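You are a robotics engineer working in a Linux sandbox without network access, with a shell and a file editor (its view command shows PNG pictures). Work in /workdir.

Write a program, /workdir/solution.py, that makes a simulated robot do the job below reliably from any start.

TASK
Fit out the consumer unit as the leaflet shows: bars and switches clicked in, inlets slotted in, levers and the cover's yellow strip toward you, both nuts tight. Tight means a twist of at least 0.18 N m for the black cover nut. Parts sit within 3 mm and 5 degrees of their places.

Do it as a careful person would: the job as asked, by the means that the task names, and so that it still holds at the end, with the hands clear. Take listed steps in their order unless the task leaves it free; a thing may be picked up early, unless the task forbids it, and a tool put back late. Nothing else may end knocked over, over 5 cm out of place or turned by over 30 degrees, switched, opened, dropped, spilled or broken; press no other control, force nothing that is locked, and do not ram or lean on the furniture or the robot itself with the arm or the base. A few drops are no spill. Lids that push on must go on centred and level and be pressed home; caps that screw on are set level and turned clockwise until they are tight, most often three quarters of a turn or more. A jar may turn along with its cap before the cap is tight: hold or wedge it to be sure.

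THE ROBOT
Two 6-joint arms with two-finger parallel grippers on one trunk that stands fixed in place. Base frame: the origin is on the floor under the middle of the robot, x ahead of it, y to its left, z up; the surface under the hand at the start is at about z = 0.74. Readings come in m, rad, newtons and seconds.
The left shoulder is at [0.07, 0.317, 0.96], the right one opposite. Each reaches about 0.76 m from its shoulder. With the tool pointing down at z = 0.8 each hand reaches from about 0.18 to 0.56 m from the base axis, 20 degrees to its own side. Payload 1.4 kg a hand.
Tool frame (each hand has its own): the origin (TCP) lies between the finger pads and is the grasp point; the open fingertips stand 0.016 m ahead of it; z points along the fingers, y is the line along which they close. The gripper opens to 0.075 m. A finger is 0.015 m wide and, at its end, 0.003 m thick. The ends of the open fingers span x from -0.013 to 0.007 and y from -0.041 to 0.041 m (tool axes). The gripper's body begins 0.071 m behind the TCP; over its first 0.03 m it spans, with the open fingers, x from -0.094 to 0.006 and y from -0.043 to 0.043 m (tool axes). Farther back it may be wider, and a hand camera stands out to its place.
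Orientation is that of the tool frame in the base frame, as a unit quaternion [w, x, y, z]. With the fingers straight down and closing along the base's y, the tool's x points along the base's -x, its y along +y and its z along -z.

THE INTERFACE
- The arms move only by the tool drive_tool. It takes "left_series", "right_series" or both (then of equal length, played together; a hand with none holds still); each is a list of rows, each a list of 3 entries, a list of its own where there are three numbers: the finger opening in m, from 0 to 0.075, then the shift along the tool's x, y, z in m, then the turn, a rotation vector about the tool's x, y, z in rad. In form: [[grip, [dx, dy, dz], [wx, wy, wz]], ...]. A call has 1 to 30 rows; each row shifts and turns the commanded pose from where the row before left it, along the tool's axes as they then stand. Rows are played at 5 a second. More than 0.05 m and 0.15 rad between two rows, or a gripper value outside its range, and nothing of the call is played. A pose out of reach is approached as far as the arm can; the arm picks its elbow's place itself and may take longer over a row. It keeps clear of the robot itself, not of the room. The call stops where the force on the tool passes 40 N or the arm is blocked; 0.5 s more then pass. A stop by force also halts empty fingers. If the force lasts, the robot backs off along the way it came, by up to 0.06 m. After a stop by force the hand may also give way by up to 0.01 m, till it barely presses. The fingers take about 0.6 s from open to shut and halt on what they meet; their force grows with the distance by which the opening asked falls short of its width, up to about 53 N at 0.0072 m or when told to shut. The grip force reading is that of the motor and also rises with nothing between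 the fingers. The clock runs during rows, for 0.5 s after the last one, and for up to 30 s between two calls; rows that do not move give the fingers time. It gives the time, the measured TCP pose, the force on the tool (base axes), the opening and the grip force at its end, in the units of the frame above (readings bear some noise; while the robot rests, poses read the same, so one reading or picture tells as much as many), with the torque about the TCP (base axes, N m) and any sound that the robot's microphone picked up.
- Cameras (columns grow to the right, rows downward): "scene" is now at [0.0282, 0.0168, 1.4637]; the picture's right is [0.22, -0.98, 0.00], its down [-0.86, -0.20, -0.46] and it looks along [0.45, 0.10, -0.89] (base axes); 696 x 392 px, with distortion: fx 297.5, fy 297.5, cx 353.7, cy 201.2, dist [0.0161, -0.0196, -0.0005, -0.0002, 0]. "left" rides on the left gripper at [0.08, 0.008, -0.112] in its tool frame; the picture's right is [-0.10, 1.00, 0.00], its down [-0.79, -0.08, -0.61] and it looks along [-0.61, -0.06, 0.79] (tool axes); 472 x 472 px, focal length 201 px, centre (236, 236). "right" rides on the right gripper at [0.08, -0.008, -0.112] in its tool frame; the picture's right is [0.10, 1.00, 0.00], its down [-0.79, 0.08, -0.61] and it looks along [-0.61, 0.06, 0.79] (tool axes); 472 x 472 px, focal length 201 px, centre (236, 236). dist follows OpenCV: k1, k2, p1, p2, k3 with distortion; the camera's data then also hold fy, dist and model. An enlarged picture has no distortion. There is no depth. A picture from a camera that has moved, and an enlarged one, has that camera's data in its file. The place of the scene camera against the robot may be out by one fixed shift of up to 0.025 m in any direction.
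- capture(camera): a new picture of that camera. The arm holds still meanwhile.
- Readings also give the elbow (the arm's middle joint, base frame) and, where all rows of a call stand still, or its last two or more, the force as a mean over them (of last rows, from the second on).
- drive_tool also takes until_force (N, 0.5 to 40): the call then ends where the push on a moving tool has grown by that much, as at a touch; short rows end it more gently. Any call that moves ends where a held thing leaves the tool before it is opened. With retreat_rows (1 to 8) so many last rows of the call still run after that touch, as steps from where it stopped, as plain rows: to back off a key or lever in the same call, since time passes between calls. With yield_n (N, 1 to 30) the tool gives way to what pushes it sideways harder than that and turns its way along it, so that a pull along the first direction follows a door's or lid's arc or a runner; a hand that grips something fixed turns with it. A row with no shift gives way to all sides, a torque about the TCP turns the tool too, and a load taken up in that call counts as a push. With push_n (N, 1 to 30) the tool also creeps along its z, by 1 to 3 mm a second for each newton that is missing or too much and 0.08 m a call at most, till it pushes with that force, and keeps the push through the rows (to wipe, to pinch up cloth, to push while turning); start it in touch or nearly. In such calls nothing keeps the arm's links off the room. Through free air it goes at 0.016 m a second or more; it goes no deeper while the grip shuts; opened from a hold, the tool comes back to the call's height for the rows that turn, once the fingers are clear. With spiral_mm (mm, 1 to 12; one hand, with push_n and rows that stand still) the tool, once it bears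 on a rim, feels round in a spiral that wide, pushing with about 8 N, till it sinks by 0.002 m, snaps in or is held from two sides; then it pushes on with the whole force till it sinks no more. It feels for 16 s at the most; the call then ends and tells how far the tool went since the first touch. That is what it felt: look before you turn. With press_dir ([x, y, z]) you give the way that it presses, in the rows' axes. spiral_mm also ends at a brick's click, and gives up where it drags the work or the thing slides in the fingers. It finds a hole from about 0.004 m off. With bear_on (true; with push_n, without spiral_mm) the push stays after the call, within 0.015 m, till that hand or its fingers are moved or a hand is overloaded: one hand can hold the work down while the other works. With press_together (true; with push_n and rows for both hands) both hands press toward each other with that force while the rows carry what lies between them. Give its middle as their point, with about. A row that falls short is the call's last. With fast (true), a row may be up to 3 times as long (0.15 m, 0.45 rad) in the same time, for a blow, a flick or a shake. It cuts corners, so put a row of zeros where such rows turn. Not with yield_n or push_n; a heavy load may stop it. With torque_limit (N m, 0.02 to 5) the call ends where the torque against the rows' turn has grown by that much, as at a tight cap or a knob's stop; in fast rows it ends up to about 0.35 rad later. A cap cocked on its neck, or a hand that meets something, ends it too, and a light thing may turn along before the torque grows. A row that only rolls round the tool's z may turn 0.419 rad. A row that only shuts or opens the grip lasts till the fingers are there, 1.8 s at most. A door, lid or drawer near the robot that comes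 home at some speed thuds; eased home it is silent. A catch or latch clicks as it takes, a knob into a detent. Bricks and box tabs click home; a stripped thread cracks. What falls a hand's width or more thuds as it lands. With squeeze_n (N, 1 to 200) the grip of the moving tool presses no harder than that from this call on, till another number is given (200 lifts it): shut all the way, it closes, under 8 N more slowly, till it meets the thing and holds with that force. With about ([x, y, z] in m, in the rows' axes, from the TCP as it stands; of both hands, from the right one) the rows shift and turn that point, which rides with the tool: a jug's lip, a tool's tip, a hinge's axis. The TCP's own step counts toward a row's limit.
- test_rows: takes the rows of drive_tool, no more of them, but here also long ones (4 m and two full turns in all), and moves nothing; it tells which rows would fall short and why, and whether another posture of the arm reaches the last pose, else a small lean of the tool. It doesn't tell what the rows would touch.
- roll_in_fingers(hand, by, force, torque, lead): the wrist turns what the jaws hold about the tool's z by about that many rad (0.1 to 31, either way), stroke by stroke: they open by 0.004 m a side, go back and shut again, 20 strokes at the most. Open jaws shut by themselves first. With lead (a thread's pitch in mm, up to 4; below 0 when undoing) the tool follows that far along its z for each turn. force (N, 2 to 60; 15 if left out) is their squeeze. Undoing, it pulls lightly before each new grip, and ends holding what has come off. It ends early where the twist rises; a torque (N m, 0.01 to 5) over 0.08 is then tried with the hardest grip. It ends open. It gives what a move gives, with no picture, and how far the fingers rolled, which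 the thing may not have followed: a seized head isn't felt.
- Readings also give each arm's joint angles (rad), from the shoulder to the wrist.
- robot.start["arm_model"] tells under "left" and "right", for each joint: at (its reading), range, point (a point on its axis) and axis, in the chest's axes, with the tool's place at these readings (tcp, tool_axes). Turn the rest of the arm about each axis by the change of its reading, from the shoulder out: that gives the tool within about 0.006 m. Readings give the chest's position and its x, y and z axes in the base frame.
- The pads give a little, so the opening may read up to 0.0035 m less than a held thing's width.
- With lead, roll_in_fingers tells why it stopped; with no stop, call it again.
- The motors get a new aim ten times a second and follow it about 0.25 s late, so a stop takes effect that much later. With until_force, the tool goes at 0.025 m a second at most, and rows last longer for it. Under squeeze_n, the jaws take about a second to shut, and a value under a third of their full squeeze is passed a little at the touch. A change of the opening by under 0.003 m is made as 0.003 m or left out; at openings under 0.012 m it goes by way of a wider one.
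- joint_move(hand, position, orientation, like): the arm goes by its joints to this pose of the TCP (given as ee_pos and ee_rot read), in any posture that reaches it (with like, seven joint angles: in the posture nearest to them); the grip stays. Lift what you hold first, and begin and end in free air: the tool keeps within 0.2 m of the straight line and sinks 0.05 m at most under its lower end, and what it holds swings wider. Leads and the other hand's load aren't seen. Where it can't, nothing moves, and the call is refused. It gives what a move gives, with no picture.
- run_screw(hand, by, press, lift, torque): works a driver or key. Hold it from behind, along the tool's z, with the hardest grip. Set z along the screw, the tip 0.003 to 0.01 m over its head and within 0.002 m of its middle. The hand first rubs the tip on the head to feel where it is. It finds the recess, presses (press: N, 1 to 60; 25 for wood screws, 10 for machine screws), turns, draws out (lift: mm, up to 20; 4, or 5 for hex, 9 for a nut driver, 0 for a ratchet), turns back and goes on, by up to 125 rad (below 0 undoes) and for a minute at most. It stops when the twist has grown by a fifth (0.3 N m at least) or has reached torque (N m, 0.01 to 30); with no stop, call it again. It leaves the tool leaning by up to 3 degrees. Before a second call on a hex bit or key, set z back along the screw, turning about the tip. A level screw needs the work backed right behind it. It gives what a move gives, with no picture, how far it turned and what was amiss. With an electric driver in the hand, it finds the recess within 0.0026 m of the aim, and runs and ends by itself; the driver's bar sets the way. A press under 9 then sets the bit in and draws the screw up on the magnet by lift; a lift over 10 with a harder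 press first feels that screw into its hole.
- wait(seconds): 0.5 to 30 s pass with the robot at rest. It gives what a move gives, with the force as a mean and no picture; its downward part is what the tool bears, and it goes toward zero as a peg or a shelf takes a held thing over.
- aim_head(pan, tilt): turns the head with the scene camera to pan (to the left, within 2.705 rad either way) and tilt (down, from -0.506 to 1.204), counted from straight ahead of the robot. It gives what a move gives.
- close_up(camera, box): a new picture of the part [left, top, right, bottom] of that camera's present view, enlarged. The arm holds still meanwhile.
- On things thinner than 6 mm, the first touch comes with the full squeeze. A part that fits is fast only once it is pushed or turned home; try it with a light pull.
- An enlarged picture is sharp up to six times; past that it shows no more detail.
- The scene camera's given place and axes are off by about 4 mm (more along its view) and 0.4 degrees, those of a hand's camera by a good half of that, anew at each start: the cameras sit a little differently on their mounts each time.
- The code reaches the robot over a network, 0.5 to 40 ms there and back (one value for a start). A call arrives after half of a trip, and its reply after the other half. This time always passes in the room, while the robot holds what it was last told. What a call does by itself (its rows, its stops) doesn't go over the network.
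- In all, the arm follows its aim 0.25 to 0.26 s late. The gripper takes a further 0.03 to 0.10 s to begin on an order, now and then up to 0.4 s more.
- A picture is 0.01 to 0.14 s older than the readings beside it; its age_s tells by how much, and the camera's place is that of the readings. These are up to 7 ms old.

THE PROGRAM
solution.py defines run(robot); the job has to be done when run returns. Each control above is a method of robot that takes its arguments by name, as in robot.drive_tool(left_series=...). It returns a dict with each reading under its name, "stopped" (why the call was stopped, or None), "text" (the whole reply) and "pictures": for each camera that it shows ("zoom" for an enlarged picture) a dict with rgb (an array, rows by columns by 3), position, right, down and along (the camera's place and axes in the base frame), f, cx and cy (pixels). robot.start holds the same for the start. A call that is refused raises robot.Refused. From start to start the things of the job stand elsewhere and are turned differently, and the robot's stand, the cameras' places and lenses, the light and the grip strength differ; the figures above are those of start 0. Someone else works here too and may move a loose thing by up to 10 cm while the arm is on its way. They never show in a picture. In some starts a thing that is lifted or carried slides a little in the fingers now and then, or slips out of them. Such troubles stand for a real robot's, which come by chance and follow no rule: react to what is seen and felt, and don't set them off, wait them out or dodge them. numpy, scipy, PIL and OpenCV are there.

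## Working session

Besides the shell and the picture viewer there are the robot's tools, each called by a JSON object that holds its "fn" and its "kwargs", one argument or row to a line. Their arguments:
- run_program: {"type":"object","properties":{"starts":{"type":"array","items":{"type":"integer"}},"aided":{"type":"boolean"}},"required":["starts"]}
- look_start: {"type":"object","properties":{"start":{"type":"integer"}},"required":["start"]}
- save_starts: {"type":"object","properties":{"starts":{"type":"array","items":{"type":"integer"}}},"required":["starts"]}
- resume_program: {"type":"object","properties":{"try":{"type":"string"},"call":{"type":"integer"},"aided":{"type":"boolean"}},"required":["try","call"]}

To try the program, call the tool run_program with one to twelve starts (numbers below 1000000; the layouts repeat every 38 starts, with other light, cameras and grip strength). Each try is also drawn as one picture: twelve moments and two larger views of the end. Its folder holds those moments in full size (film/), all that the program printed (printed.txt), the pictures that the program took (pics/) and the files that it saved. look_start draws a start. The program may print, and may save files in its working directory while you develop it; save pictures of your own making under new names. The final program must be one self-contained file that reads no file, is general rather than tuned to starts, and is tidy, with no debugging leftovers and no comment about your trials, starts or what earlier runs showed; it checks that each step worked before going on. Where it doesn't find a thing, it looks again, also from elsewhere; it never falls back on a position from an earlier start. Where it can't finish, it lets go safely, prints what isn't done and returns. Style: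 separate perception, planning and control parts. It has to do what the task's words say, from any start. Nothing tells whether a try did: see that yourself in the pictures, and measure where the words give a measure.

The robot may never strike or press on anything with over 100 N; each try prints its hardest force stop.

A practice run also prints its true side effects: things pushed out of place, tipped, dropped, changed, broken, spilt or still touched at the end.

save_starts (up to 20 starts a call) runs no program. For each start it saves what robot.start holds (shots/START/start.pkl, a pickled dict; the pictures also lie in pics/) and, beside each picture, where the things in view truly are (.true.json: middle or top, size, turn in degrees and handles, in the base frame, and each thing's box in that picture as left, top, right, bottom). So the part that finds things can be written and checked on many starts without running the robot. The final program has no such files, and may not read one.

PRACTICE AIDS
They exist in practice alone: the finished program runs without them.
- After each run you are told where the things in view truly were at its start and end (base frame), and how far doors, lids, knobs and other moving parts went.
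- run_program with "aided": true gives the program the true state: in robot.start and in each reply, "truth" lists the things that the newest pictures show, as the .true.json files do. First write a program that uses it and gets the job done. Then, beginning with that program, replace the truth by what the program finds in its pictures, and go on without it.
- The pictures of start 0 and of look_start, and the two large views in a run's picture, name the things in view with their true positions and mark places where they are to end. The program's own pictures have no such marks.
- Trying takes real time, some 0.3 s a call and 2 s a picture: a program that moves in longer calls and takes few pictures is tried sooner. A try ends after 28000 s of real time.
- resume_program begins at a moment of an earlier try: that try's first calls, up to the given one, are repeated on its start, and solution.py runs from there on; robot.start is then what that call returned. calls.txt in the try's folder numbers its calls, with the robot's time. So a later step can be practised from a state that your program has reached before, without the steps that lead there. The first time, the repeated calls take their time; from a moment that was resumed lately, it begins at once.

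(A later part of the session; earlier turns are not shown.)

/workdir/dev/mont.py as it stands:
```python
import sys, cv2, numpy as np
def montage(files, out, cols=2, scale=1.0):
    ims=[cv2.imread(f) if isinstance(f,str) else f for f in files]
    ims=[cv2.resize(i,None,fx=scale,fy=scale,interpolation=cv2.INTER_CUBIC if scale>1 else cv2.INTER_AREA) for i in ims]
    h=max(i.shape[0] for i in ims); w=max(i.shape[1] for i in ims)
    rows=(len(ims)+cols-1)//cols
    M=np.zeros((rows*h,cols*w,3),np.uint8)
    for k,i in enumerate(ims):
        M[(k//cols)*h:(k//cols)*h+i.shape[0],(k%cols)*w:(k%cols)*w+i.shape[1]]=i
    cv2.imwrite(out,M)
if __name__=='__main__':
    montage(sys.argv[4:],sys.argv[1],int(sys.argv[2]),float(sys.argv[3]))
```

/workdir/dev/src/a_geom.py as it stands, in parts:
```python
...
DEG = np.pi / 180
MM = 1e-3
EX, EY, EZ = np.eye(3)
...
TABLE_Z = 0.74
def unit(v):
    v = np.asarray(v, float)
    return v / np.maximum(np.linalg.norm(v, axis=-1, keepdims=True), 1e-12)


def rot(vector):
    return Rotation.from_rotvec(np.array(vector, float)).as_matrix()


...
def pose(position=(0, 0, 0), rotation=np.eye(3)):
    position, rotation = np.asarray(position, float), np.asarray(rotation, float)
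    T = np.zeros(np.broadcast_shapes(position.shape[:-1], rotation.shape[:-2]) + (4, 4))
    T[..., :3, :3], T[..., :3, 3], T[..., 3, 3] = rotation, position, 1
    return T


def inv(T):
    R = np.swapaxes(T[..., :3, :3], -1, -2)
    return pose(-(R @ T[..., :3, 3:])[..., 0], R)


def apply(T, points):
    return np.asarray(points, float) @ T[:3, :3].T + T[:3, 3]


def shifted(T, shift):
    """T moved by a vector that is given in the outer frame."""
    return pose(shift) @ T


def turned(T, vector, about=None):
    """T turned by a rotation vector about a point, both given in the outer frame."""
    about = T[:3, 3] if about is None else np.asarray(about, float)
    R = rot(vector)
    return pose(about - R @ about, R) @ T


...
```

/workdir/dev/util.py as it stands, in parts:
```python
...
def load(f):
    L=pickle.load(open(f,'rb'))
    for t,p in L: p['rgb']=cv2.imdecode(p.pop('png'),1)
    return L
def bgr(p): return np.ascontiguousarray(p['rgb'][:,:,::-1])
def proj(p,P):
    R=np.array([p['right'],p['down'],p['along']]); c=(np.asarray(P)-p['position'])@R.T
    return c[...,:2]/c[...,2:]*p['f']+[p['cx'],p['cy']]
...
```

View /tmp/a.png

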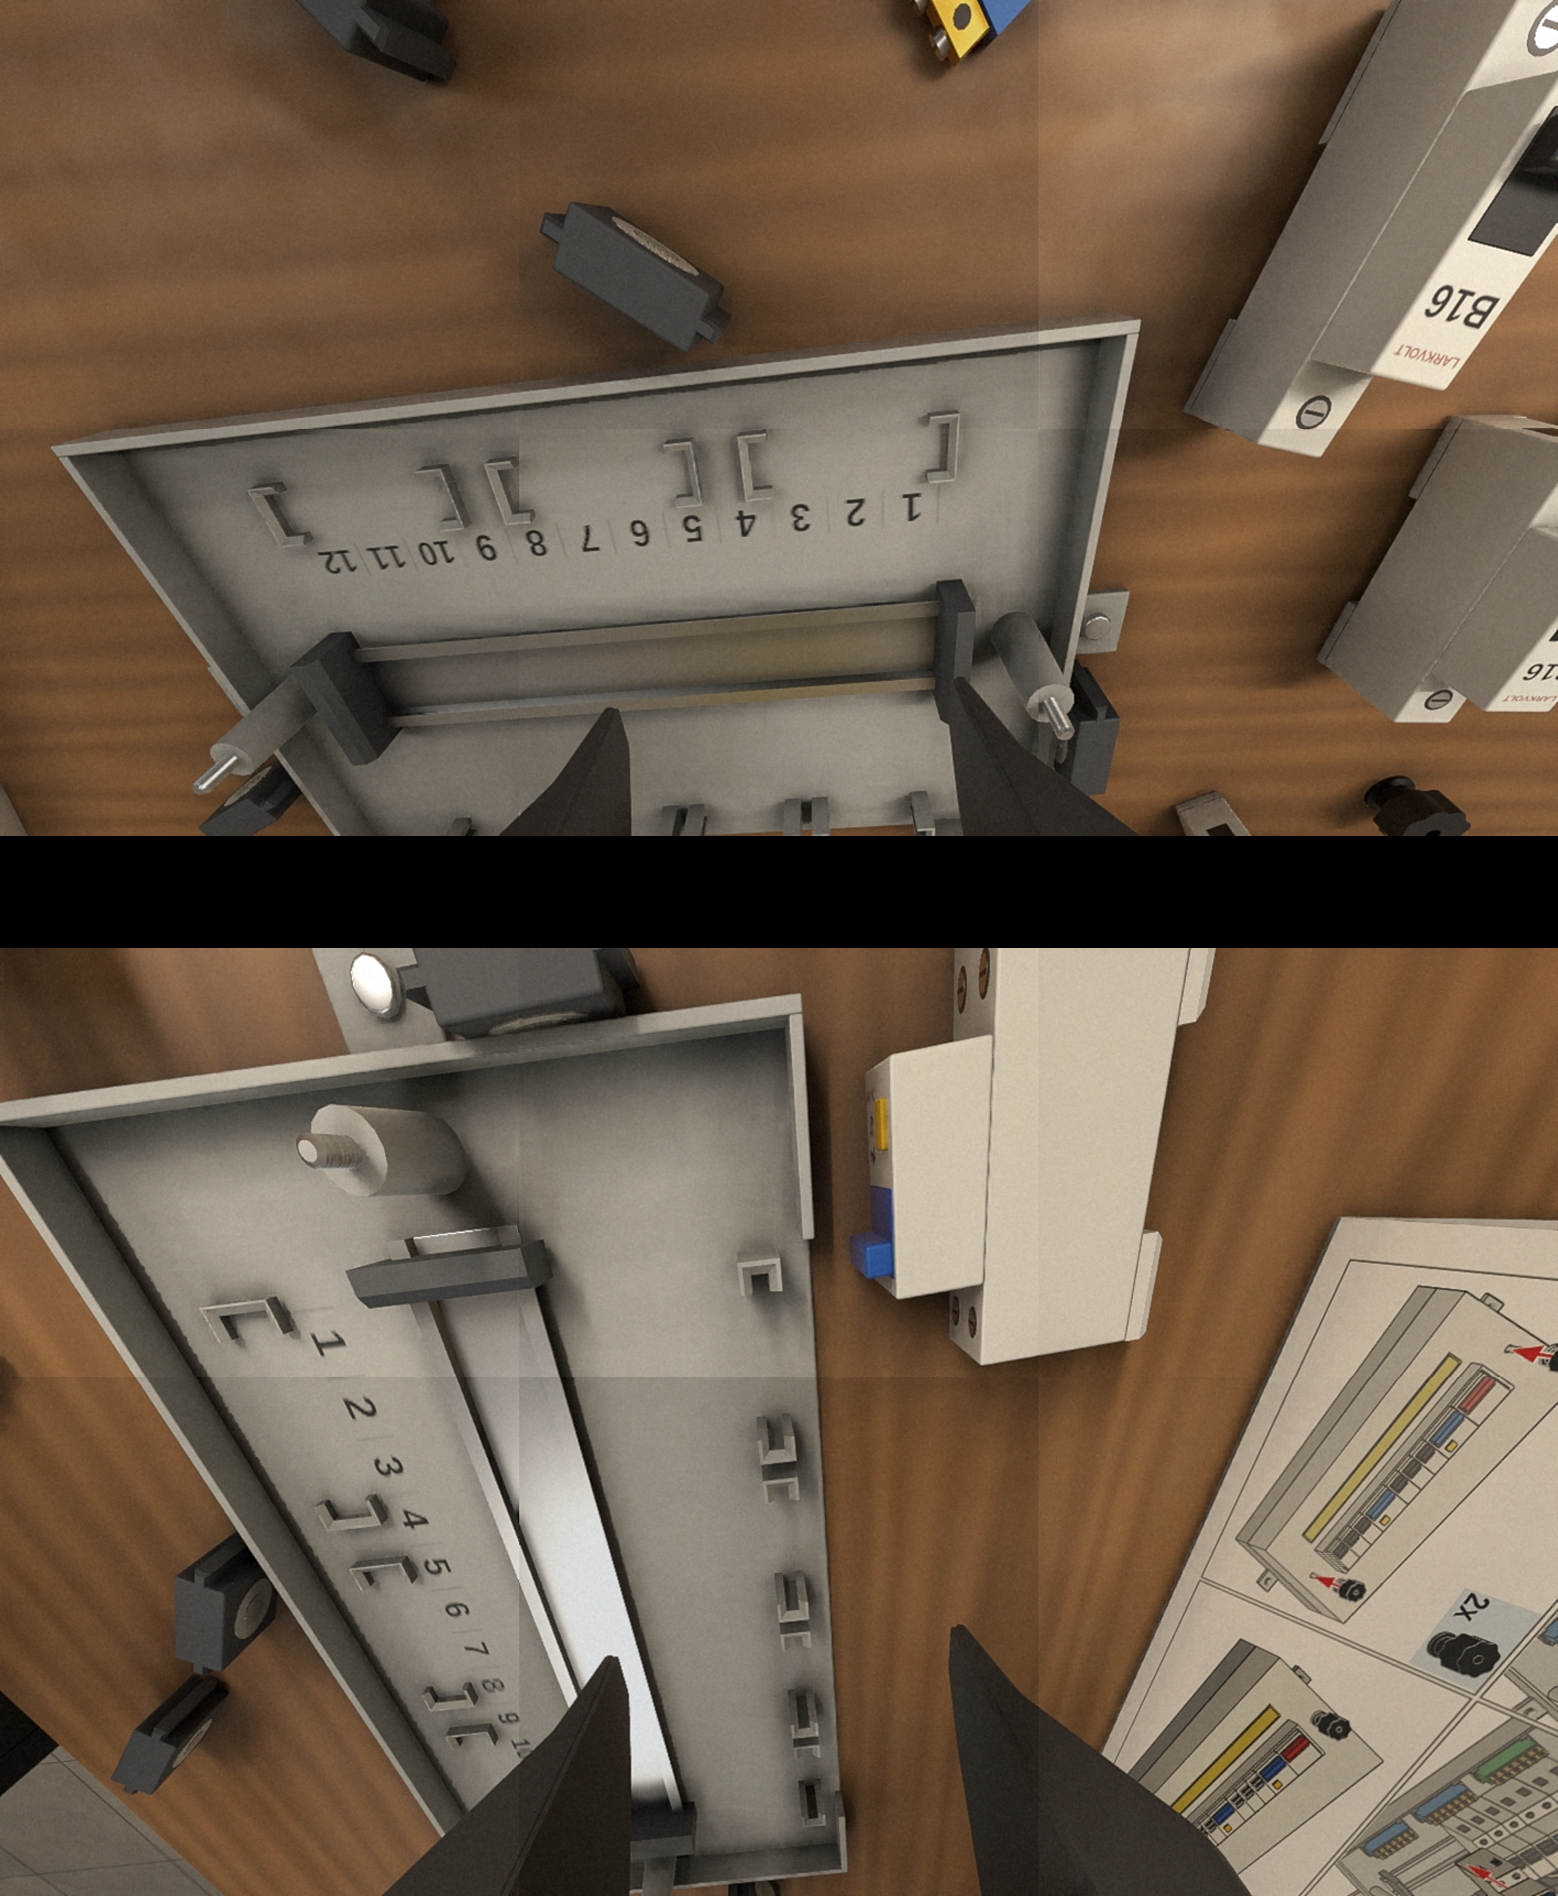

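```bash
cd /workdir/dev; cat > src/b_shapes.py <<'EOF'


# ======================================================================================
# Models: every thing is a union of coloured convex solids
# ======================================================================================

WOOD, WHITE, GREY, SLATE = (140, 96, 60), (215, 210, 202), (160, 160, 156), (72, 72, 73)
BLACK, STEEL, BRASS, YELLOW = (45, 44, 44), (135, 130, 120), (150, 108, 30), (215, 175, 50)
BLUE, GREEN, RED, SOOT = (52, 100, 175), (50, 135, 55), (190, 45, 40), (12, 12, 12)


class Solid:
    """A convex solid through rings of points (mm), which run anticlockwise, lowest first."""

    def __init__(self, rings, colour, smooth=False, sharp=True):
        self.rings = np.array(rings, float)
        self.colour, self.smooth = colour, smooth
        self.sharp = sharp  # whether its edges are exact and steady enough to be fitted

    def moved(self, shift=(0, 0, 0), turn=(0, 0, 0)):
        return Solid(self.rings @ rot(turn).T + shift, self.colour, self.smooth, self.sharp)

    def faces_and_edges(self):
        """Planes (normal, offset), and edges (two ends, two face normals, smooth or not)."""
        V = self.rings * MM
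        ahead = np.roll(V, -1, 1)
        sides = unit(np.cross(ahead[1:] - V[:-1], V[1:] - ahead[:-1]))
        caps = unit(np.cross(V, ahead).sum(1))[[0, -1]] * [[-1], [1]]
        normals = np.vstack([caps, sides.reshape(-1, 3)])
        planes = np.column_stack([normals, (V.reshape(-1, 3) @ normals.T).max(0)])
        count = V.shape[1]
        layers = np.concatenate([np.tile(caps[0], (1, count, 1)), sides, np.tile(caps[1], (1, count, 1))])
        around = np.stack([V, ahead, layers[:-1], layers[1:]], 2).reshape(-1, 4, 3)
        upward = np.stack([V[:-1], V[1:], sides, np.roll(sides, 1, 1)], 2).reshape(-1, 4, 3)
        smooth = np.r_[np.zeros(len(around), bool), np.full(len(upward), self.smooth)]
        return planes, np.concatenate([around, upward]), smooth


def rect(x, y, z):
    """A level rectangle; x and y are half sizes or (from, to) pairs."""
    (x0, x1), (y0, y1) = (sorted(v) if np.ndim(v) else (-v, v) for v in (x, y))
    return [(x0, y0, z), (x1, y0, z), (x1, y1, z), (x0, y1, z)]


def box(x, y, z, colour, sharp=True):
    return Solid([rect(x, y, z[0]), rect(x, y, z[1])], colour, sharp=sharp)


def cylinder(x, y, radius, z, colour, sharp=True, sides=14):
    angles = np.arange(sides) * 2 * np.pi / sides
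    radius = radius * (1 + np.pi ** 2 / (3 * sides ** 2))
    rings = [[(x + radius * np.cos(a), y + radius * np.sin(a), h) for a in angles] for h in z]
    return Solid(rings, colour, smooth=True, sharp=sharp)


class Shape:
    """Solids packed into arrays, with points sampled along their edges."""
    PLANES, CORNERS = 16, 28

    def __init__(self, solids, spacing=1.5 * MM):
        self.solids = solids
        self.colour = np.array([s.colour for s in solids], float)
        self.sharp = np.array([s.sharp for s in solids])
        self.corners = np.array([np.resize(s.rings * MM, (self.CORNERS, 3)) for s in solids])
        planes, edges, smooth = zip(*(s.faces_and_edges() for s in solids))
        self.planes = np.array([np.resize(p, (self.PLANES, 4)) for p in planes])
        owner = np.repeat(np.arange(len(solids)), [len(e) for e in edges])
        self.edges = np.concatenate(edges)
        lengths = np.linalg.norm(self.edges[:, 1] - self.edges[:, 0], axis=1)
        counts = np.round(lengths / spacing + 0.2).astype(int) * self.sharp[owner]
        order = np.random.default_rng(0).permutation(counts.sum())
        self.edge = np.repeat(np.arange(len(counts)), counts)[order]
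        self.fraction = np.concatenate([(np.arange(n) + 0.5) / n for n in counts])[order]
        ends = self.edges[self.edge]
        self.points = ends[:, 0] + self.fraction[:, None] * (ends[:, 1] - ends[:, 0])
        self.directions = unit(ends[:, 1] - ends[:, 0])
        self.normals = ends[:, 2:]
        self.smooth = np.concatenate(smooth)[self.edge]
        self.owner = owner[self.edge]
        self.low, self.high = self.corners.min((0, 1)), self.corners.max((0, 1))
        self.middle = (self.low + self.high) / 2
        self.radius = np.linalg.norm(self.high - self.low) / 2


class Body:
    """A shape at a pose."""

    def __init__(self, shape, T):
        self.shape, self.T = shape, T

    @property
    def middle(self):
        return apply(self.T, self.shape.middle)
EOF
cat > src/d_vision.py <<'EOF'


# ======================================================================================
# Perception: fitting the models' edges to pictures
# ======================================================================================

# Brightness and two colour differences, from relative changes of red, green and blue.
CONTRAST = np.array([[0.33, 0.34, 0.33], [1.6, -1.6, 0], [0, 1.4, -1.4]])


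class Picture:
    """A picture without distortion; T is the camera's pose (x right, y down, z along)."""

    def __init__(self, data, T=None):
        self.rgb = data["rgb"]
        self.f = float(data["f"])
        self.centre = np.array([data["cx"], data["cy"]]) - 0.5
        self.size = np.array(self.rgb.shape[1::-1])
        self.T = camera_pose(data) if T is None else T

    def pixels(self, local):
        return local[..., :2] / np.maximum(local[..., 2:], 1e-3) * self.f + self.centre

    def project(self, points):
        return self.pixels(apply(inv(self.T), points))

    def rays(self, pixels):
        flat = (np.asarray(pixels, float) - self.centre) / self.f
        return np.concatenate([flat, np.ones_like(flat[..., :1])], -1)

    def on_level(self, pixels, z):
        rays = self.rays(pixels) @ self.T[:3, :3].T
        return self.T[:3, 3] + rays * ((z - self.T[2, 3]) / rays[..., 2:])

    def holds(self, pixels, border=0):
        return ((pixels >= border) & (pixels <= self.size - 1 - border)).all(-1)


def camera_pose(data):
    axes = np.column_stack([data["right"], data["down"], data["along"]])
    return pose(data["position"], Rotation.from_matrix(axes).as_matrix())


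def sample(image, pixels):
    """The image read at an array (rows, columns, 2) of places."""
    places = np.ascontiguousarray(pixels, np.float32)
    return cv2.remap(image, places, None, cv2.INTER_LINEAR, borderMode=cv2.BORDER_REPLICATE)


class Scenery:
    """The solids of some bodies as one camera sees them, ready for ray casting."""

    def __init__(self, picture, bodies):
        self.picture = picture
        planes, corners = [], []
        for body in bodies:
            T = inv(picture.T) @ body.T
            normals = body.shape.planes[..., :3] @ T[:3, :3].T
            planes.append(np.dstack([normals, body.shape.planes[..., 3] + normals @ T[:3, 3]]))
            corners.append(apply(T, body.shape.corners))
        counts = [len(p) for p in planes]
        self.first = np.cumsum([0] + counts)
        self.body = np.r_[np.repeat(np.arange(len(bodies)), counts), -1]
        self.colour = np.vstack([b.shape.colour for b in bodies] + [WOOD])
        self.sharp = np.concatenate([b.shape.sharp for b in bodies] + [[True]])
        self.planes = np.concatenate(planes).astype(np.float32)
        corners = np.concatenate(corners)
        pixels = picture.pixels(corners)
        self.low, self.high = pixels.min(1), pixels.max(1)
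        self.in_view = np.flatnonzero((corners[..., 2].max(1) > 0) & (self.high > 0).all(1)
                                      & (self.low < picture.size).all(1))

    def cast(self, pixels):
        """For each pixel: the solid seen there (-1 for the table), its depth, its shaded colour."""
        low, high = self.low[self.in_view], self.high[self.in_view]
        u, v = pixels[:, :1], pixels[:, 1:]
        ray, near = np.nonzero((u >= low[:, 0]) & (u <= high[:, 0]) & (v >= low[:, 1]) & (v <= high[:, 1]))
        near = self.in_view[near]
        planes = self.planes[near]
        slope = (planes[..., :3] @ self.picture.rays(pixels).astype(np.float32)[ray, :, None])[..., 0]
        reach = planes[..., 3] / np.where(np.abs(slope) < 1e-9, 1e-9, slope)
        entries = np.where(slope < 0, reach, -np.inf)
        face, entry = entries.argmax(1), entries.max(1)
        hits = np.flatnonzero((entry > 0) & (entry <= np.where(slope >= 0, reach, np.inf).min(1)))
        hits = hits[np.argsort(-entry[hits])]
        solid, depth, upward = np.full(len(pixels), -1), np.full(len(pixels), np.inf), np.ones(len(pixels))
        solid[ray[hits]], depth[ray[hits]] = near[hits], entry[hits]
        upward[ray[hits]] = planes[hits, face[hits], :3] @ self.picture.T[2, :3]
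        return solid, depth, self.colour[solid] * (0.66 + 0.34 * upward)[:, None]


class Outline:
    """Points on the visible edges of some bodies, with the change of colour due across each."""
    STEP = 1.6  # pixels to either side at which the colours are compared

    def __init__(self, picture, bodies, others=(), most=250):
        self.picture, self.bodies = picture, bodies
        scenery = Scenery(picture, list(bodies) + list(others))
        chosen = [self._facing(body, most) for body in bodies]
        self.body = np.repeat(np.arange(len(bodies)), [len(c) for c in chosen])
        self.index = np.concatenate(chosen)
        self.points = np.concatenate([b.shape.points[c] for b, c in zip(bodies, chosen)])
        self.directions = np.concatenate([b.shape.directions[c] for b, c in zip(bodies, chosen)])
        own = np.concatenate([b.shape.owner[c] for b, c in zip(bodies, chosen)]) + scenery.first[self.body]
        self.update()
        sides = np.concatenate([self.pixels - self.STEP * self.across, self.pixels + self.STEP * self.across])
        solid, depth, colour = (a.reshape((2, -1) + a.shape[1:]) for a in scenery.cast(sides))
        hidden = (solid != own) & (depth < self.local[:, 2] * (1 - 6 / picture.f) - 0.5 * MM)
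        self.change = np.log((colour[1] + 12) / (colour[0] + 12)) @ CONTRAST.T
        self.keep((solid == own).any(0) & ~hidden.any(0) & scenery.sharp[solid].all(0)
                  & (np.linalg.norm(self.change, axis=1) > 0.15))

    def _facing(self, body, most):
        shape, T = body.shape, inv(self.picture.T) @ body.T
        inside = np.flatnonzero(self.picture.holds(self.picture.pixels(apply(T, shape.points)), 3))
        toward = inv(T)[:3, 3] - shape.points[inside]
        front = (shape.normals[inside] * toward[:, None]).sum(-1) > 0
        seen = np.where(shape.smooth[inside], front[:, 0] != front[:, 1], front.any(1))
        return inside[seen][:most * (4 if shape.radius > 0.1 else 1)]

    def keep(self, mask):
        for name in ("body", "index", "points", "directions", "change"):
            setattr(self, name, getattr(self, name)[mask])
        self.update()

    def update(self):
        """Follows the present poses of the bodies and of the camera."""
        T = np.array([inv(self.picture.T) @ b.T for b in self.bodies])[self.body]
        self.local = (T[:, :3, :3] @ self.points[..., None])[..., 0] + T[:, :3, 3]
        along = (T[:, :3, :3] @ self.directions[..., None])[..., 0]
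        self.pixels = self.picture.pixels(self.local)
        flat = unit(along[:, :2] * self.local[:, 2:] - self.local[:, :2] * along[:, 2:])
        self.across = flat[:, ::-1] * [1, -1]

    def leverage(self):
        """The points, and how many pixels each moves across its edge for a shift in space."""
        depth = np.maximum(self.local[:, 2:], 1e-3)
        toward = -(self.across * self.local[:, :2]).sum(1, keepdims=True) / depth
        rate = np.hstack([self.across, toward]) * self.picture.f / depth
        return apply(self.picture.T, self.local), rate @ self.picture.T[:3, :3].T

    def search(self, image, reach):
        """How far across each edge the picture shows it, and how clearly (0 to 1)."""
        if not len(self.pixels):
            return np.zeros(0), np.zeros(0)
        steps = np.arange(-reach - 2, reach + 3.0)
        line = self.pixels[:, None] + steps[:, None] * self.across[:, None]
        along = (self.across[:, ::-1] * [1, -1])[:, None]
        profile = sum(sample(image, line + k * along) for k in (-1.5, 0, 1.5)) / 3
        weights = (unit(self.change) @ CONTRAST) / (profile.mean(1) + 12)
        value = (profile * weights[:, None]).sum(-1)
        response = value[:, 2:] - value[:, :-2]
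        left, middle, right = response[:, :-2], response[:, 1:-1], response[:, 2:]
        due = 0.03 + 0.2 * np.linalg.norm(self.change, axis=1, keepdims=True)
        clear = np.where((middle >= left) & (middle > right), np.tanh(np.maximum(middle, 0) / due) ** 2, 0)
        best = (clear * np.exp(-0.5 * (steps[2:-2] / reach) ** 2)).argmax(1)
        rows = np.arange(len(best))
        a, b, c = left[rows, best], middle[rows, best], right[rows, best]
        fine = np.clip(0.5 * (c - a) / np.maximum(2 * b - a - c, 1e-6), -0.5, 0.5)
        return steps[2:-2][best] + fine, clear[rows, best]


class Freedom:
    """A rigid motion that some bodies or cameras may share, with its spread beforehand."""

    def __init__(self, members, pivot, shift, turn, axes=np.eye(3)):
        self.members, self.pivot = list(members), np.array(pivot, float)
        spread = np.r_[np.broadcast_to(shift, 3), np.broadcast_to(turn, 3)]
        self.basis = (np.kron(np.eye(2), axes) * spread)[:, spread > 0]
        self.used = np.zeros(self.basis.shape[1])
        self.motion = np.eye(4)

    def move(self, amount):
        self.used = self.used + amount
        twist = self.basis @ amount
        step = shifted(turned(np.eye(4), twist[3:], self.pivot), twist[:3])
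        self.pivot, self.motion = self.pivot + twist[:3], step @ self.motion
        for member in self.members:
            member.T = step @ member.T

    def share(self, outline):
        """For each point: 1 if it moves against the camera, -1 if the camera does, else 0."""
        moves = np.array([body in self.members for body in outline.bodies], float)
        return moves[outline.body] - (outline.picture in self.members)


def sliding(body, shift, turn):
    """The freedom of a thing that rests on a level surface."""
    return Freedom([body], body.middle, (shift, shift, 0), (0, 0, turn))


class Fit:
    """Moves bodies and cameras, within their freedoms, until the edges lie on the pictures'."""
    WEIGHT = 0.25  # neighbouring points on an edge do not tell independent things

    def __init__(self, pictures, bodies, freedoms, others=(), reaches=(10, 5, 3), most=250):
        self.bodies, self.freedoms = list(bodies), freedoms
        images = [p.rgb.astype(np.float32) for p in pictures]
        for reach in reaches:
            self.outlines = [Outline(p, self.bodies, others, most) for p in pictures]
            for _ in range(2):
                self._step(images, reach)
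        found = [o.search(image, 3) for o, image in zip(self.outlines, images)]
        offset, clear = (np.concatenate(column) for column in zip(*found))
        self.body = np.concatenate([o.body for o in self.outlines])
        self.agreement = np.minimum(clear / 0.5, 1) * np.exp(-0.5 * (offset / 1.5) ** 2)

    def _step(self, images, reach):
        rows, offsets, weights = [], [], []
        for outline, image in zip(self.outlines, images):
            offset, clear = outline.search(image, reach)
            points, rate = outline.leverage()
            rows.append(np.hstack([np.hstack([rate, np.cross(points - f.pivot, rate)]) @ f.basis
                                   * f.share(outline)[:, None] for f in self.freedoms]))
            offsets.append(offset)
            weights.append(clear)
        J, offset, weight = np.vstack(rows), np.concatenate(offsets), np.concatenate(weights)
        used = np.concatenate([f.used for f in self.freedoms])
        amount = np.zeros(len(used))
        for scale in np.geomspace(0.7 * reach, max(0.6, 0.15 * reach), 5):
            w = self.WEIGHT * weight / (1 + ((offset - J @ amount) / scale) ** 2) ** 2 / scale ** 2
            self.information = (J.T * w) @ J + np.eye(len(used))
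            amount = np.linalg.solve(self.information, (J.T * w) @ offset - used)
        cuts = np.cumsum([len(f.used) for f in self.freedoms])[:-1]
        for freedom, part in zip(self.freedoms, np.split(amount, cuts)):
            freedom.move(part)
        for outline in self.outlines:
            outline.update()

    def support(self, *bodies):
        """The share of these bodies' visible edge points that the pictures confirm, and their count."""
        mine = np.isin(self.body, [self.bodies.index(b) for b in bodies or self.bodies])
        return float(self.agreement[mine].sum() / (mine.sum() + 3)), int(mine.sum())
EOF
cat >> util.py <<'EOF'
def src(*names):
    import glob
    return ''.join(open(f).read() for f in sorted(glob.glob('/workdir/dev/src/*.py')) if not names or f.split('/')[-1][0] in names[0])
def draw(pic,outline=None,s=2,crop=None,gamma=0.8):
    im=cv2.resize(np.ascontiguousarray(pic.rgb[:,:,::-1]),None,fx=s,fy=s,interpolation=cv2.INTER_CUBIC)
    im=(255*(im/255.)**gamma).astype(np.uint8)
    if outline is not None and len(outline.pixels):
        off,cl=outline.search(pic.rgb.astype(np.float32),3)
        for (u,v),o,c in zip(outline.pixels,off,cl):
            col=(0,255,0) if abs(o)<1.2 and c>0.3 else ((0,255,255) if c>0.3 else (0,0,255))
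            cv2.circle(im,(int(((u+.5)*s-.5)*16),int(((v+.5)*s-.5)*16)),12 if s<2 else 18,col,-1,cv2.LINE_AA,4)
    if crop is not None: im=im[max(0,int(crop[1]*s)):int(crop[3]*s),max(0,int(crop[0]*s)):int(crop[2]*s)]
    return im
def mosaic(tiles,f=None):
    f=f or np.mean([p['f'] for p in tiles])
    lo=np.min([[-p['cx']/p['f'],-p['cy']/p['f']] for p in tiles],0); hi=np.max([[(p['rgb'].shape[1]-p['cx'])/p['f'],(p['rgb'].shape[0]-p['cy'])/p['f']] for p in tiles],0)
    W,H=((hi-lo)*f).astype(int); c=-lo*f; M=np.zeros((H,W,3),np.uint8)
    for p in tiles:
        k=f/p['f']; A=np.array([[k,0,c[0]-.5-k*(p['cx']-.5)],[0,k,c[1]-.5-k*(p['cy']-.5)]])
        pad=cv2.copyMakeBorder(p['rgb'],2,2,2,2,cv2.BORDER_REPLICATE); A[:,2]-=2*k
        cv2.warpAffine(pad,A,(W,H),M,cv2.INTER_LINEAR,cv2.BORDER_TRANSPARENT)
    return dict(tiles[0],rgb=M,f=f,cx=c[0],cy=c[1])
EOF
python3 -c "
from util import *
L=load('../data/scene_2.pkl'); m=mosaic([p for t,p in L if t=='tile']); print(m['rgb'].shape,[(p['rgb'].shape,p['f'],p['cx'],p['cy']) for t,p in L[:7]])
cv2.imwrite('/tmp/a.png',cv2.resize(bgr(m),None,fx=.6,fy=.6,interpolation=cv2.INTER_AREA))"
```

```text
(1073, 2792, 3) [((392, 696, 3), 285.9, 353.7, 201.2), ((390, 696, 3), 1165.9, 1393.3, 522.6), ((390, 696, 3), 1232.9, 737.4, 535.1), ((390, 696, 3), 1231.6, 41.8, 534.7), ((390, 696, 3), 1184.5, -628.9, 526.2), ((390, 696, 3), 1183.2, 1403.7, 198.9), ((390, 696, 3), 1232.9, 737.8, 199.8)]
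```

View /tmp/a.png

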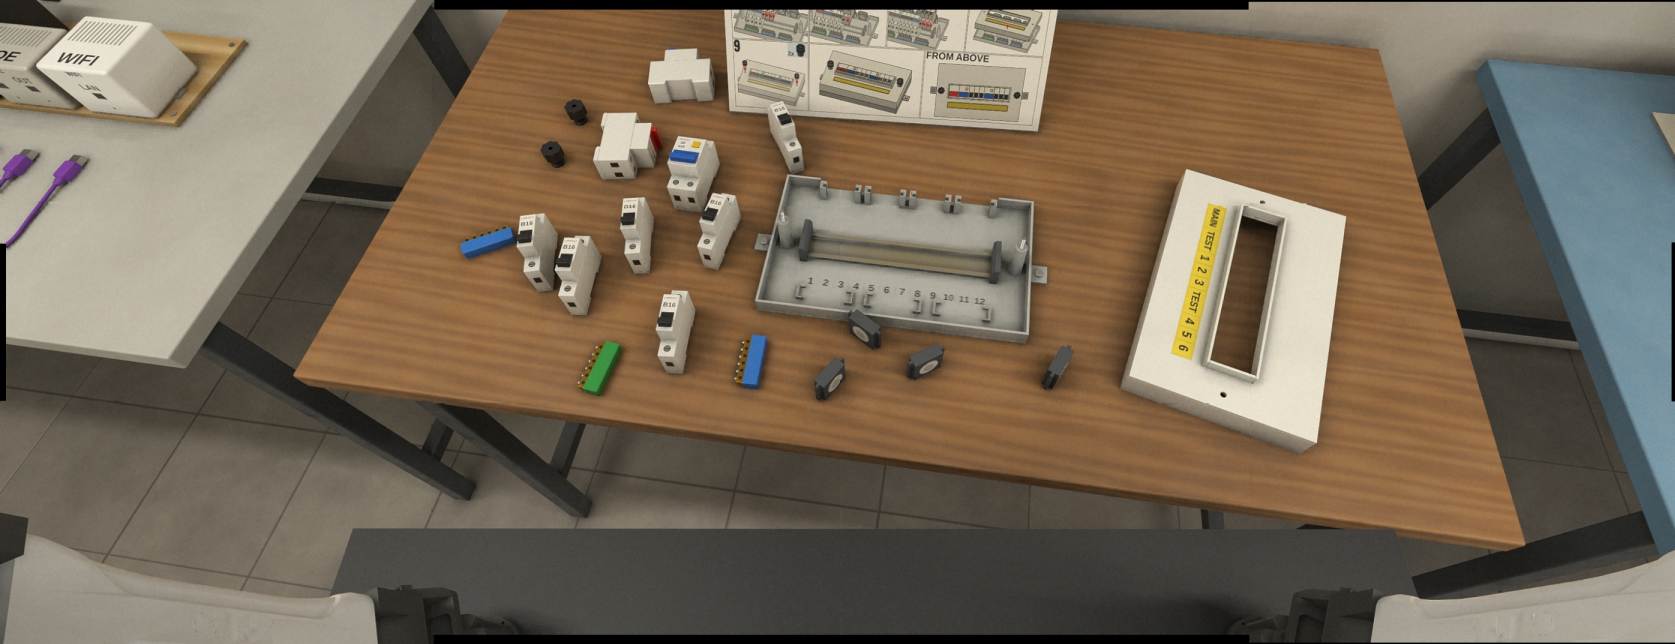

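```bash
cd /workdir/dev; cat > pmodels.py <<'EOF'
def m_switch(p,n,colour):
    w=p['w']; S=[]
    for s in (-1,1):
        S.append(Solid([rect(w-p['ch'],(s*(p['gap']+p['chg']),s*(p['L']-p['che'])),0),rect(w,(s*p['gap'],s*p['L']),p['chz']),rect(w,(s*p['gap'],s*p['L']),p['foot'])],WHITE))
    S+=[box(w,p['L'],(p['foot'],p['sh']),WHITE),box(p['nw'],p['nl'],(p['sh'],p['nz']),WHITE),
        box(p['pw'],(p['p0'],p['p1']),(p['nz'],p['nz']+p['pt']),colour),box(p['lw'],(p['l0'],p['l1']),(p['nz'],p['lz']),colour)]
    for x in ([0] if n==1 else [-9,9]):
        for s in (-1,1):
            S.append(cylinder(x,s*p['sy'],p['sr'],(p['sh'],p['sh']+0.2),(70,65,60),sharp=False))
            S.append(box((x-p['hw'],x+p['hw']),(s*p['L'],s*(p['L']+0.2)),(p['h0'],p['h1']),(45,35,30)))
    if colour==BLUE: S.append(box((p['t0'],p['t1']),(p['u0'],p['u1']),(p['nz'],p['nz']+p['tz']),YELLOW))
    return S
SW=dict(w=8.85,ch=1.5,gap=18,chg=2.5,che=0,L=41,chz=3,foot=5,sh=46,nw=8.85,nl=22.5,nz=66,pw=6,p0=-18,p1=0,pt=0.5,lw=6,l0=-17,l1=-10,lz=73,sy=31,sr=3.5,hw=3.5,h0=22,h1=31)
def m_bar(p,colour=BLUE):
    S=[Solid([rect(p['L']-p['ch'],p['w']-p['ch'],0),rect(p['L'],p['w'],p['chz']),rect(p['L'],p['w'],p['h'])],colour),box(p['bl'],p['bw'],(p['h'],p['bz']),BRASS)]
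    for i in range(6):
        x=(i-2.5)*p['pitch']
        S.append(cylinder(x,0,p['sr'],(p['bz'],p['sz']),(170,165,160),sharp=False))
        S.append(cylinder(x,p['hz'],p['hr'],(-p['bw']-0.1,p['bw']+0.1),(55,48,42),sides=8).moved(turn=(np.pi/2,0,0)))
    return S
def m_inlet(p):
    S=[box(p['L'],p['w'],(0,p['h']),SLATE),Solid([rect(p['tl']-p['tc'],p['tw']-p['tcw'],p['t0']),rect(p['tl'],p['tw'],p['t1']),rect(p['tl'],p['tw'],p['th'])],SLATE),
       cylinder(0,p['cz'],p['r'],(-p['w']-p['ct'],p['w']+p['ct']),(190,180,170)).moved(turn=(np.pi/2,0,0))]
    return S
def m_nut(p):
    return [cylinder(0,0,p['r0'],(0,p['z0']),BLACK),cylinder(0,0,p['r1'],(p['z0'],p['z1']),BLACK),cylinder(0,0,p['r2'],(p['z1'],p['h']),BLACK),cylinder(0,0,p['r3'],(p['h'],p['h']+0.05),SOOT,sides=8)]
def m_cover(p):
    L,W,h,a,t=p['L'],p['W'],p['h'],p['a'],p['t'];y0,y1=p['yc']-p['b'],p['yc']+p['b']; S=[]
    S+=[box(L,(-W,y0),(h-2.5,h),WHITE),box(L,(y1,W),(h-2.5,h),WHITE)]
    for s in (-1,1):
        S+=[box((s*a,s*L),(y0,y1),(h-2.5,h),WHITE),box(L,(s*W,s*(W-3)),(0,h-2.5),WHITE),box((s*L,s*(L-3)),W-3,(0,h-2.5),WHITE),
            box((s*a,s*(a+t)),(y0,y1),(h,p['H']),WHITE),box(a+t,(p['yc']+s*p['b'],p['yc']+s*(p['b']+t)),(h,p['H']),WHITE),
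            cylinder(s*p['hx'],p['hy'],p['hr'],(h,h+0.05),(50,45,40),sides=8)]
    S.append(box(p['sl'],(p['s0'],p['s1']),(h,h+p['st']),YELLOW))
    return S
def m_base(p):
    L,W,h,t,f=p['L'],p['W'],p['h'],p['t'],p['f']; ry=p['ry']
    S=[box(L,W,(0,f),GREY),box(L,(-W,-W+t),(f,h),GREY)]
    for s in (-1,1):
        S+=[box((s*L,s*(L-t)),W-t,(f,h),GREY),box((s*L,s*p['bx']),(W-t,W),(f,h),GREY),
            box((s*L,s*p['ex']),(p['ey']-p['ew'],p['ey']+p['ew']),(0,p['ez']),GREY),
            cylinder(s*p['px'],p['py'],p['pr'],(f,p['pz']),GREY),cylinder(s*p['px'],p['py'],p['sr'],(p['pz'],p['sz']),STEEL,sharp=False),
            Solid([rect((s*p['e0'],s*p['e1']),(ry-p['el'],ry+p['el']),z) for z in (f,p['ez1'])]+[rect((s*(p['e0']+p['ec']),s*p['e1']),(ry-p['el'],ry+p['el']),p['ez2'])],SLATE)]
        for x in (-p['bp'],0,p['bp']):
            y=p['by'];a,b,k,c,z1,z2=p['ba'],p['bb'],p['bt'],p['bc'],p['bz1'],p['bz2']
            S.append(Solid([rect((x+s*(a+d),x+s*(a+k)),(y-b-k,y+b+k),z) for d,z in ((0,f),(0,z1),(c,z2))],GREY))
            for r in (-1,1): S.append(Solid([rect((x+s*p['bi'],x+s*(a+k)),(y+r*(b+d),y+r*(b+k)),z) for d,z in ((0,f),(0,z1),(c,z2))],GREY))
        for x in np.array([-1.5,-.5,.5,1.5])*p['ip']:
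            y=p['iy'];a,b,k,c,z1,z2=p['ia'],p['ib'],p['it'],p['ic'],p['iz1'],p['iz2']
            S.append(Solid([rect((x+s*(a+d),x+s*(a+k)),(y-b-k,y+b+k),z) for d,z in ((0,f),(0,z1),(c,z2))],GREY))
            for r in (-1,1): S.append(Solid([rect((x+s*p['ii'],x+s*(a+k)),(y+r*(b+d),y+r*(b+k)),z) for d,z in ((0,f),(0,z1),(c,z2))],GREY))
    S.append(box(120,(ry-17.5,ry+17.5),(f,p['rz']),STEEL,sharp=False))
    return S
MODELS=dict(narrow=lambda p:m_switch(p,1,BLACK),wide=lambda p:m_switch(p,2,BLUE),bar=m_bar,inlet=m_inlet,nut=m_nut,cover=m_cover,base=m_base)
PAR=dict(narrow=dict(SW),wide=dict(SW,w=17.85,nw=17.85,pw=15,lw=15,t0=4,t1=13,u0=7,u1=16,tz=2),
 bar=dict(L=30,w=6.5,h=15,ch=0.3,chz=0.5,bl=28,bw=4,bz=22,pitch=9,sr=2.5,sz=24,hz=18.5,hr=2.2),
 inlet=dict(L=18,w=6.5,h=36,tl=22,tw=2,tc=1.5,tcw=1,t0=0,t1=4,th=33,cz=18,r=13,ct=0.5),
 nut=dict(r0=9,z0=2.5,r1=6,z1=11,r2=11.3,h=26,r3=2.5),
 cover=dict(L=155,W=95,h=34,a=110,b=24,yc=0,t=2.5,H=46,hx=138,hy=0,hr=3,sl=108,s0=-60,s1=-40,st=0.3),
 base=dict(L=155,W=95,h=22,t=3,f=3,bx=110,ex=175,ey=0,ew=12,ez=3,px=138,py=0,pr=8,pz=52,sr=2.5,sz=66,ry=0,e0=109,e1=117,el=22,ez1=35,ez2=40,ec=3,
   bp=80,by=-72,ba=30.5,bb=7,bt=2.5,bc=1.5,bz1=9,bz2=12,bi=24,ip=56,iy=87,ia=22.5,ib=2.5,it=3,ic=2,iz1=19,iz2=23,ii=18.5,rz=10.5))
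EOF
cat > fitmodel.py <<'EOF'
from util import *
exec(src('abd')); exec(open('pmodels.py').read())
import json,os
if os.path.exists('par.json'):
    for k,v in json.load(open('par.json')).items(): PAR[k].update(v)
SP=dict(base=3*MM,cover=3*MM)
def shape(k,p=None): return Shape(MODELS[k](p or PAR[k]),SP.get(k,1.5*MM))
def multistart(pics,body,n=60,turn=2.5*DEG,shift=3*MM,reaches=(20,10,5),seed=0,most=80):
    rng=np.random.default_rng(seed); T0=pics[0].T.copy(); best=(-1,None)
    for i in range(n):
        B=T0 if i<n*2//3 else best[1]; k=1 if i<n*2//3 else 0.3
        T=shifted(turned(B,rng.normal(size=3)*turn*k),rng.normal(size=3)*shift*k) if i else T0
        for p in pics: p.T=T
        try: F=Fit(pics,[body],[Freedom(pics,T[:3,3],8*MM,3*DEG)],reaches=reaches,most=most)
        except Exception as e: continue
        s,c=F.support(); s=s*c/(c+20)
        if s>best[0]: best=(s,pics[0].T)
    for p in pics: p.T=best[1]
    return best[0]
def fitpars(k,views,fixed=(),reaches=(14,10,7,5,4,3,3),sig=3.0):
    """views: list of (pics, T_body)"""
    P=PAR[k]; names=[n for n in P if n not in fixed]; P0=dict(P)
    for reach in reaches:
        sh=shape(k); D=[]
        for n in names:
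            e=shape(k,dict(P,**{n:P[n]+0.01})).edges[sh.edge]
            D.append((e[:,0]+sh.fraction[:,None]*(e[:,1]-e[:,0])-sh.points)/0.01)
        D=np.array(D); J=[];O=[];W=[]
        for v,(pics,T) in enumerate(views):
            for p in pics:
                o=Outline(p,[Body(sh,T)],most=1500)
                if len(o.pixels)==0: continue
                off,cl=o.search(p.rgb.astype(np.float32),reach); pts,rate=o.leverage()
                j=np.zeros((len(off),len(names)+6*len(views)))
                j[:,:len(names)]=np.einsum('knc,nc->nk',D[:,o.index],rate@T[:3,:3])*sig
                j[:,len(names)+6*v:len(names)+6*v+6]=-np.hstack([rate*0.01,np.cross(pts-p.T[:3,3],rate)*0.05])
                J.append(j);O.append(off);W.append(cl)
        J=np.vstack(J);O=np.concatenate(O);W=np.concatenate(W); x=np.zeros(J.shape[1])
        used=np.r_[[(P[n]-P0[n])/sig for n in names],np.zeros(6*len(views))]
        for sc in np.geomspace(reach,max(0.7,0.35*reach),5):
            w=0.25*W/(1+((O-J@x)/sc)**2)**2; H=(J.T*w)@J+np.eye(len(x)); x=np.linalg.solve(H,(J.T*w)@O-used)
        for i,n in enumerate(names): P[n]+=x[i]*sig
        for v,(pics,T) in enumerate(views):
            d=x[len(names)+6*v:][:6]
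            for p in pics: p.T=shifted(turned(p.T,d[3:]*0.05),d[:3]*0.01)
    sd=np.sqrt(np.diag(np.linalg.inv(H)))*sig
    print(k,' '.join('%s=%.2f%s'%(n,P[n],'?' if sd[i]>0.5 else '') for i,n in enumerate(names)),'inl',np.mean((abs(O)<1.2)&(W>0.3)))
def save(): json.dump(PAR,open('par.json','w'))
def on_table(sh,c,yaw,lie=None):
    R=rot(EZ*yaw*DEG)@(np.eye(3) if lie is None else rot(lie))
    T=pose([c[0],c[1],0]-R@sh.middle,R); T[2,3]+=TABLE_Z-apply(T,sh.corners)[...,2].min(); return T
EOF
cat > fm1.py <<'EOF'
from fitmodel import *
import time
L=load('../data/close_38.pkl'); V={}; ims=[]
t0=time.time()
for k,c,opts in [('narrow',(0.495,0.404),[(-50,None)]),('wide',(0.537,0.286),[(-164+90*i,EY*s*np.pi/2) for i in range(4) for s in(1,-1)]),('bar',(0.451,0.605),[(-13,EX*np.pi/2),(167,EX*np.pi/2)]),('nut',(0.45,0.458),[(0,None)]),('inlet',(0.258,0.074),[(-127,None)])]:
    sh=shape(k); Z=[p for t,p in L if t[0]==k and t[-1]=='zoom']
    if len(opts)>1:
        sc=[multistart([Picture(Z[-1])],Body(sh,on_table(sh,c,*o)),n=15,reaches=(30,12,5)) for o in opts]; print(np.round(sc,2)); opts=[opts[int(np.argmax(sc))]]; print(opts)
    T=on_table(sh,c,*opts[0]); V[k]=[]
    for z in Z:
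        p=Picture(z); T0=p.T; s=multistart([p],Body(sh,T),n=24,reaches=(30,12,5)); V[k].append(([p],T))
    fitpars(k,V[k],fixed=dict(narrow=['L'],wide=['L'],bar=['L'],nut=['h'],inlet=['tl'])[k])
    for pics,T in V[k]: ims.append(draw(pics[0],Outline(pics[0],[Body(shape(k),T)],most=2000),1.4,(70,40,400,380)))
print(time.time()-t0)
montage(ims,'/tmp/a.png',4,1); pickle.dump(V,open('/tmp/V1.pkl','wb'))
EOF
python3 fm1.py
```

```text
narrow w=8.84 ch=1.77? gap=17.71 chg=2.50? che=0.44 chz=2.09? foot=6.28? sh=44.64? nw=8.85 nl=22.09 nz=66.76? pw=6.80 p0=-17.91 p1=-0.07 pt=0.42 lw=6.69 l0=-16.61 l1=-10.60 lz=73.91? sy=31.00? sr=3.50? hw=3.93 h0=20.92? h1=30.85? inl 0.9112177564487103
[0.35 0.19 0.14 0.15 0.14 0.4  0.17 0.16]
[(16, array([-0.    , -1.5708, -0.    ]))]
wide w=17.92 ch=1.02? gap=17.80 chg=2.30? che=1.00 chz=1.56 foot=5.69 sh=44.15 nw=17.89 nl=22.12 nz=66.26 pw=15.37? p0=-16.91? p1=0.05? pt=0.50? lw=16.06? l0=-16.75 l1=-10.25 lz=73.03 sy=31.00? sr=3.50? hw=3.90 h0=20.22 h1=30.14 t0=4.24? t1=12.86? u0=7.26? u1=16.03? tz=1.56 inl 0.9775510204081632
[0.48 0.29]
[(-13, array([1.5708, 0.    , 0.    ]))]
bar w=6.53 h=16.13 ch=1.11 chz=0.96 bl=27.90 bw=3.69 bz=23.79 pitch=8.99 sr=2.50? sz=24.00? hz=20.04 hr=1.92 inl 0.9431818181818182
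nut r0=8.54 z0=1.63 r1=6.00? z1=13.31? r2=12.23 r3=2.78 inl 0.46882217090069284
inlet L=17.27 w=6.84 h=35.79 tw=2.02 tc=1.50? tcw=0.56? t0=-0.18? t1=1.28 th=34.71 cz=18.02 r=11.51 ct=0.58 inl 0.876391982182628
4.872197151184082
```

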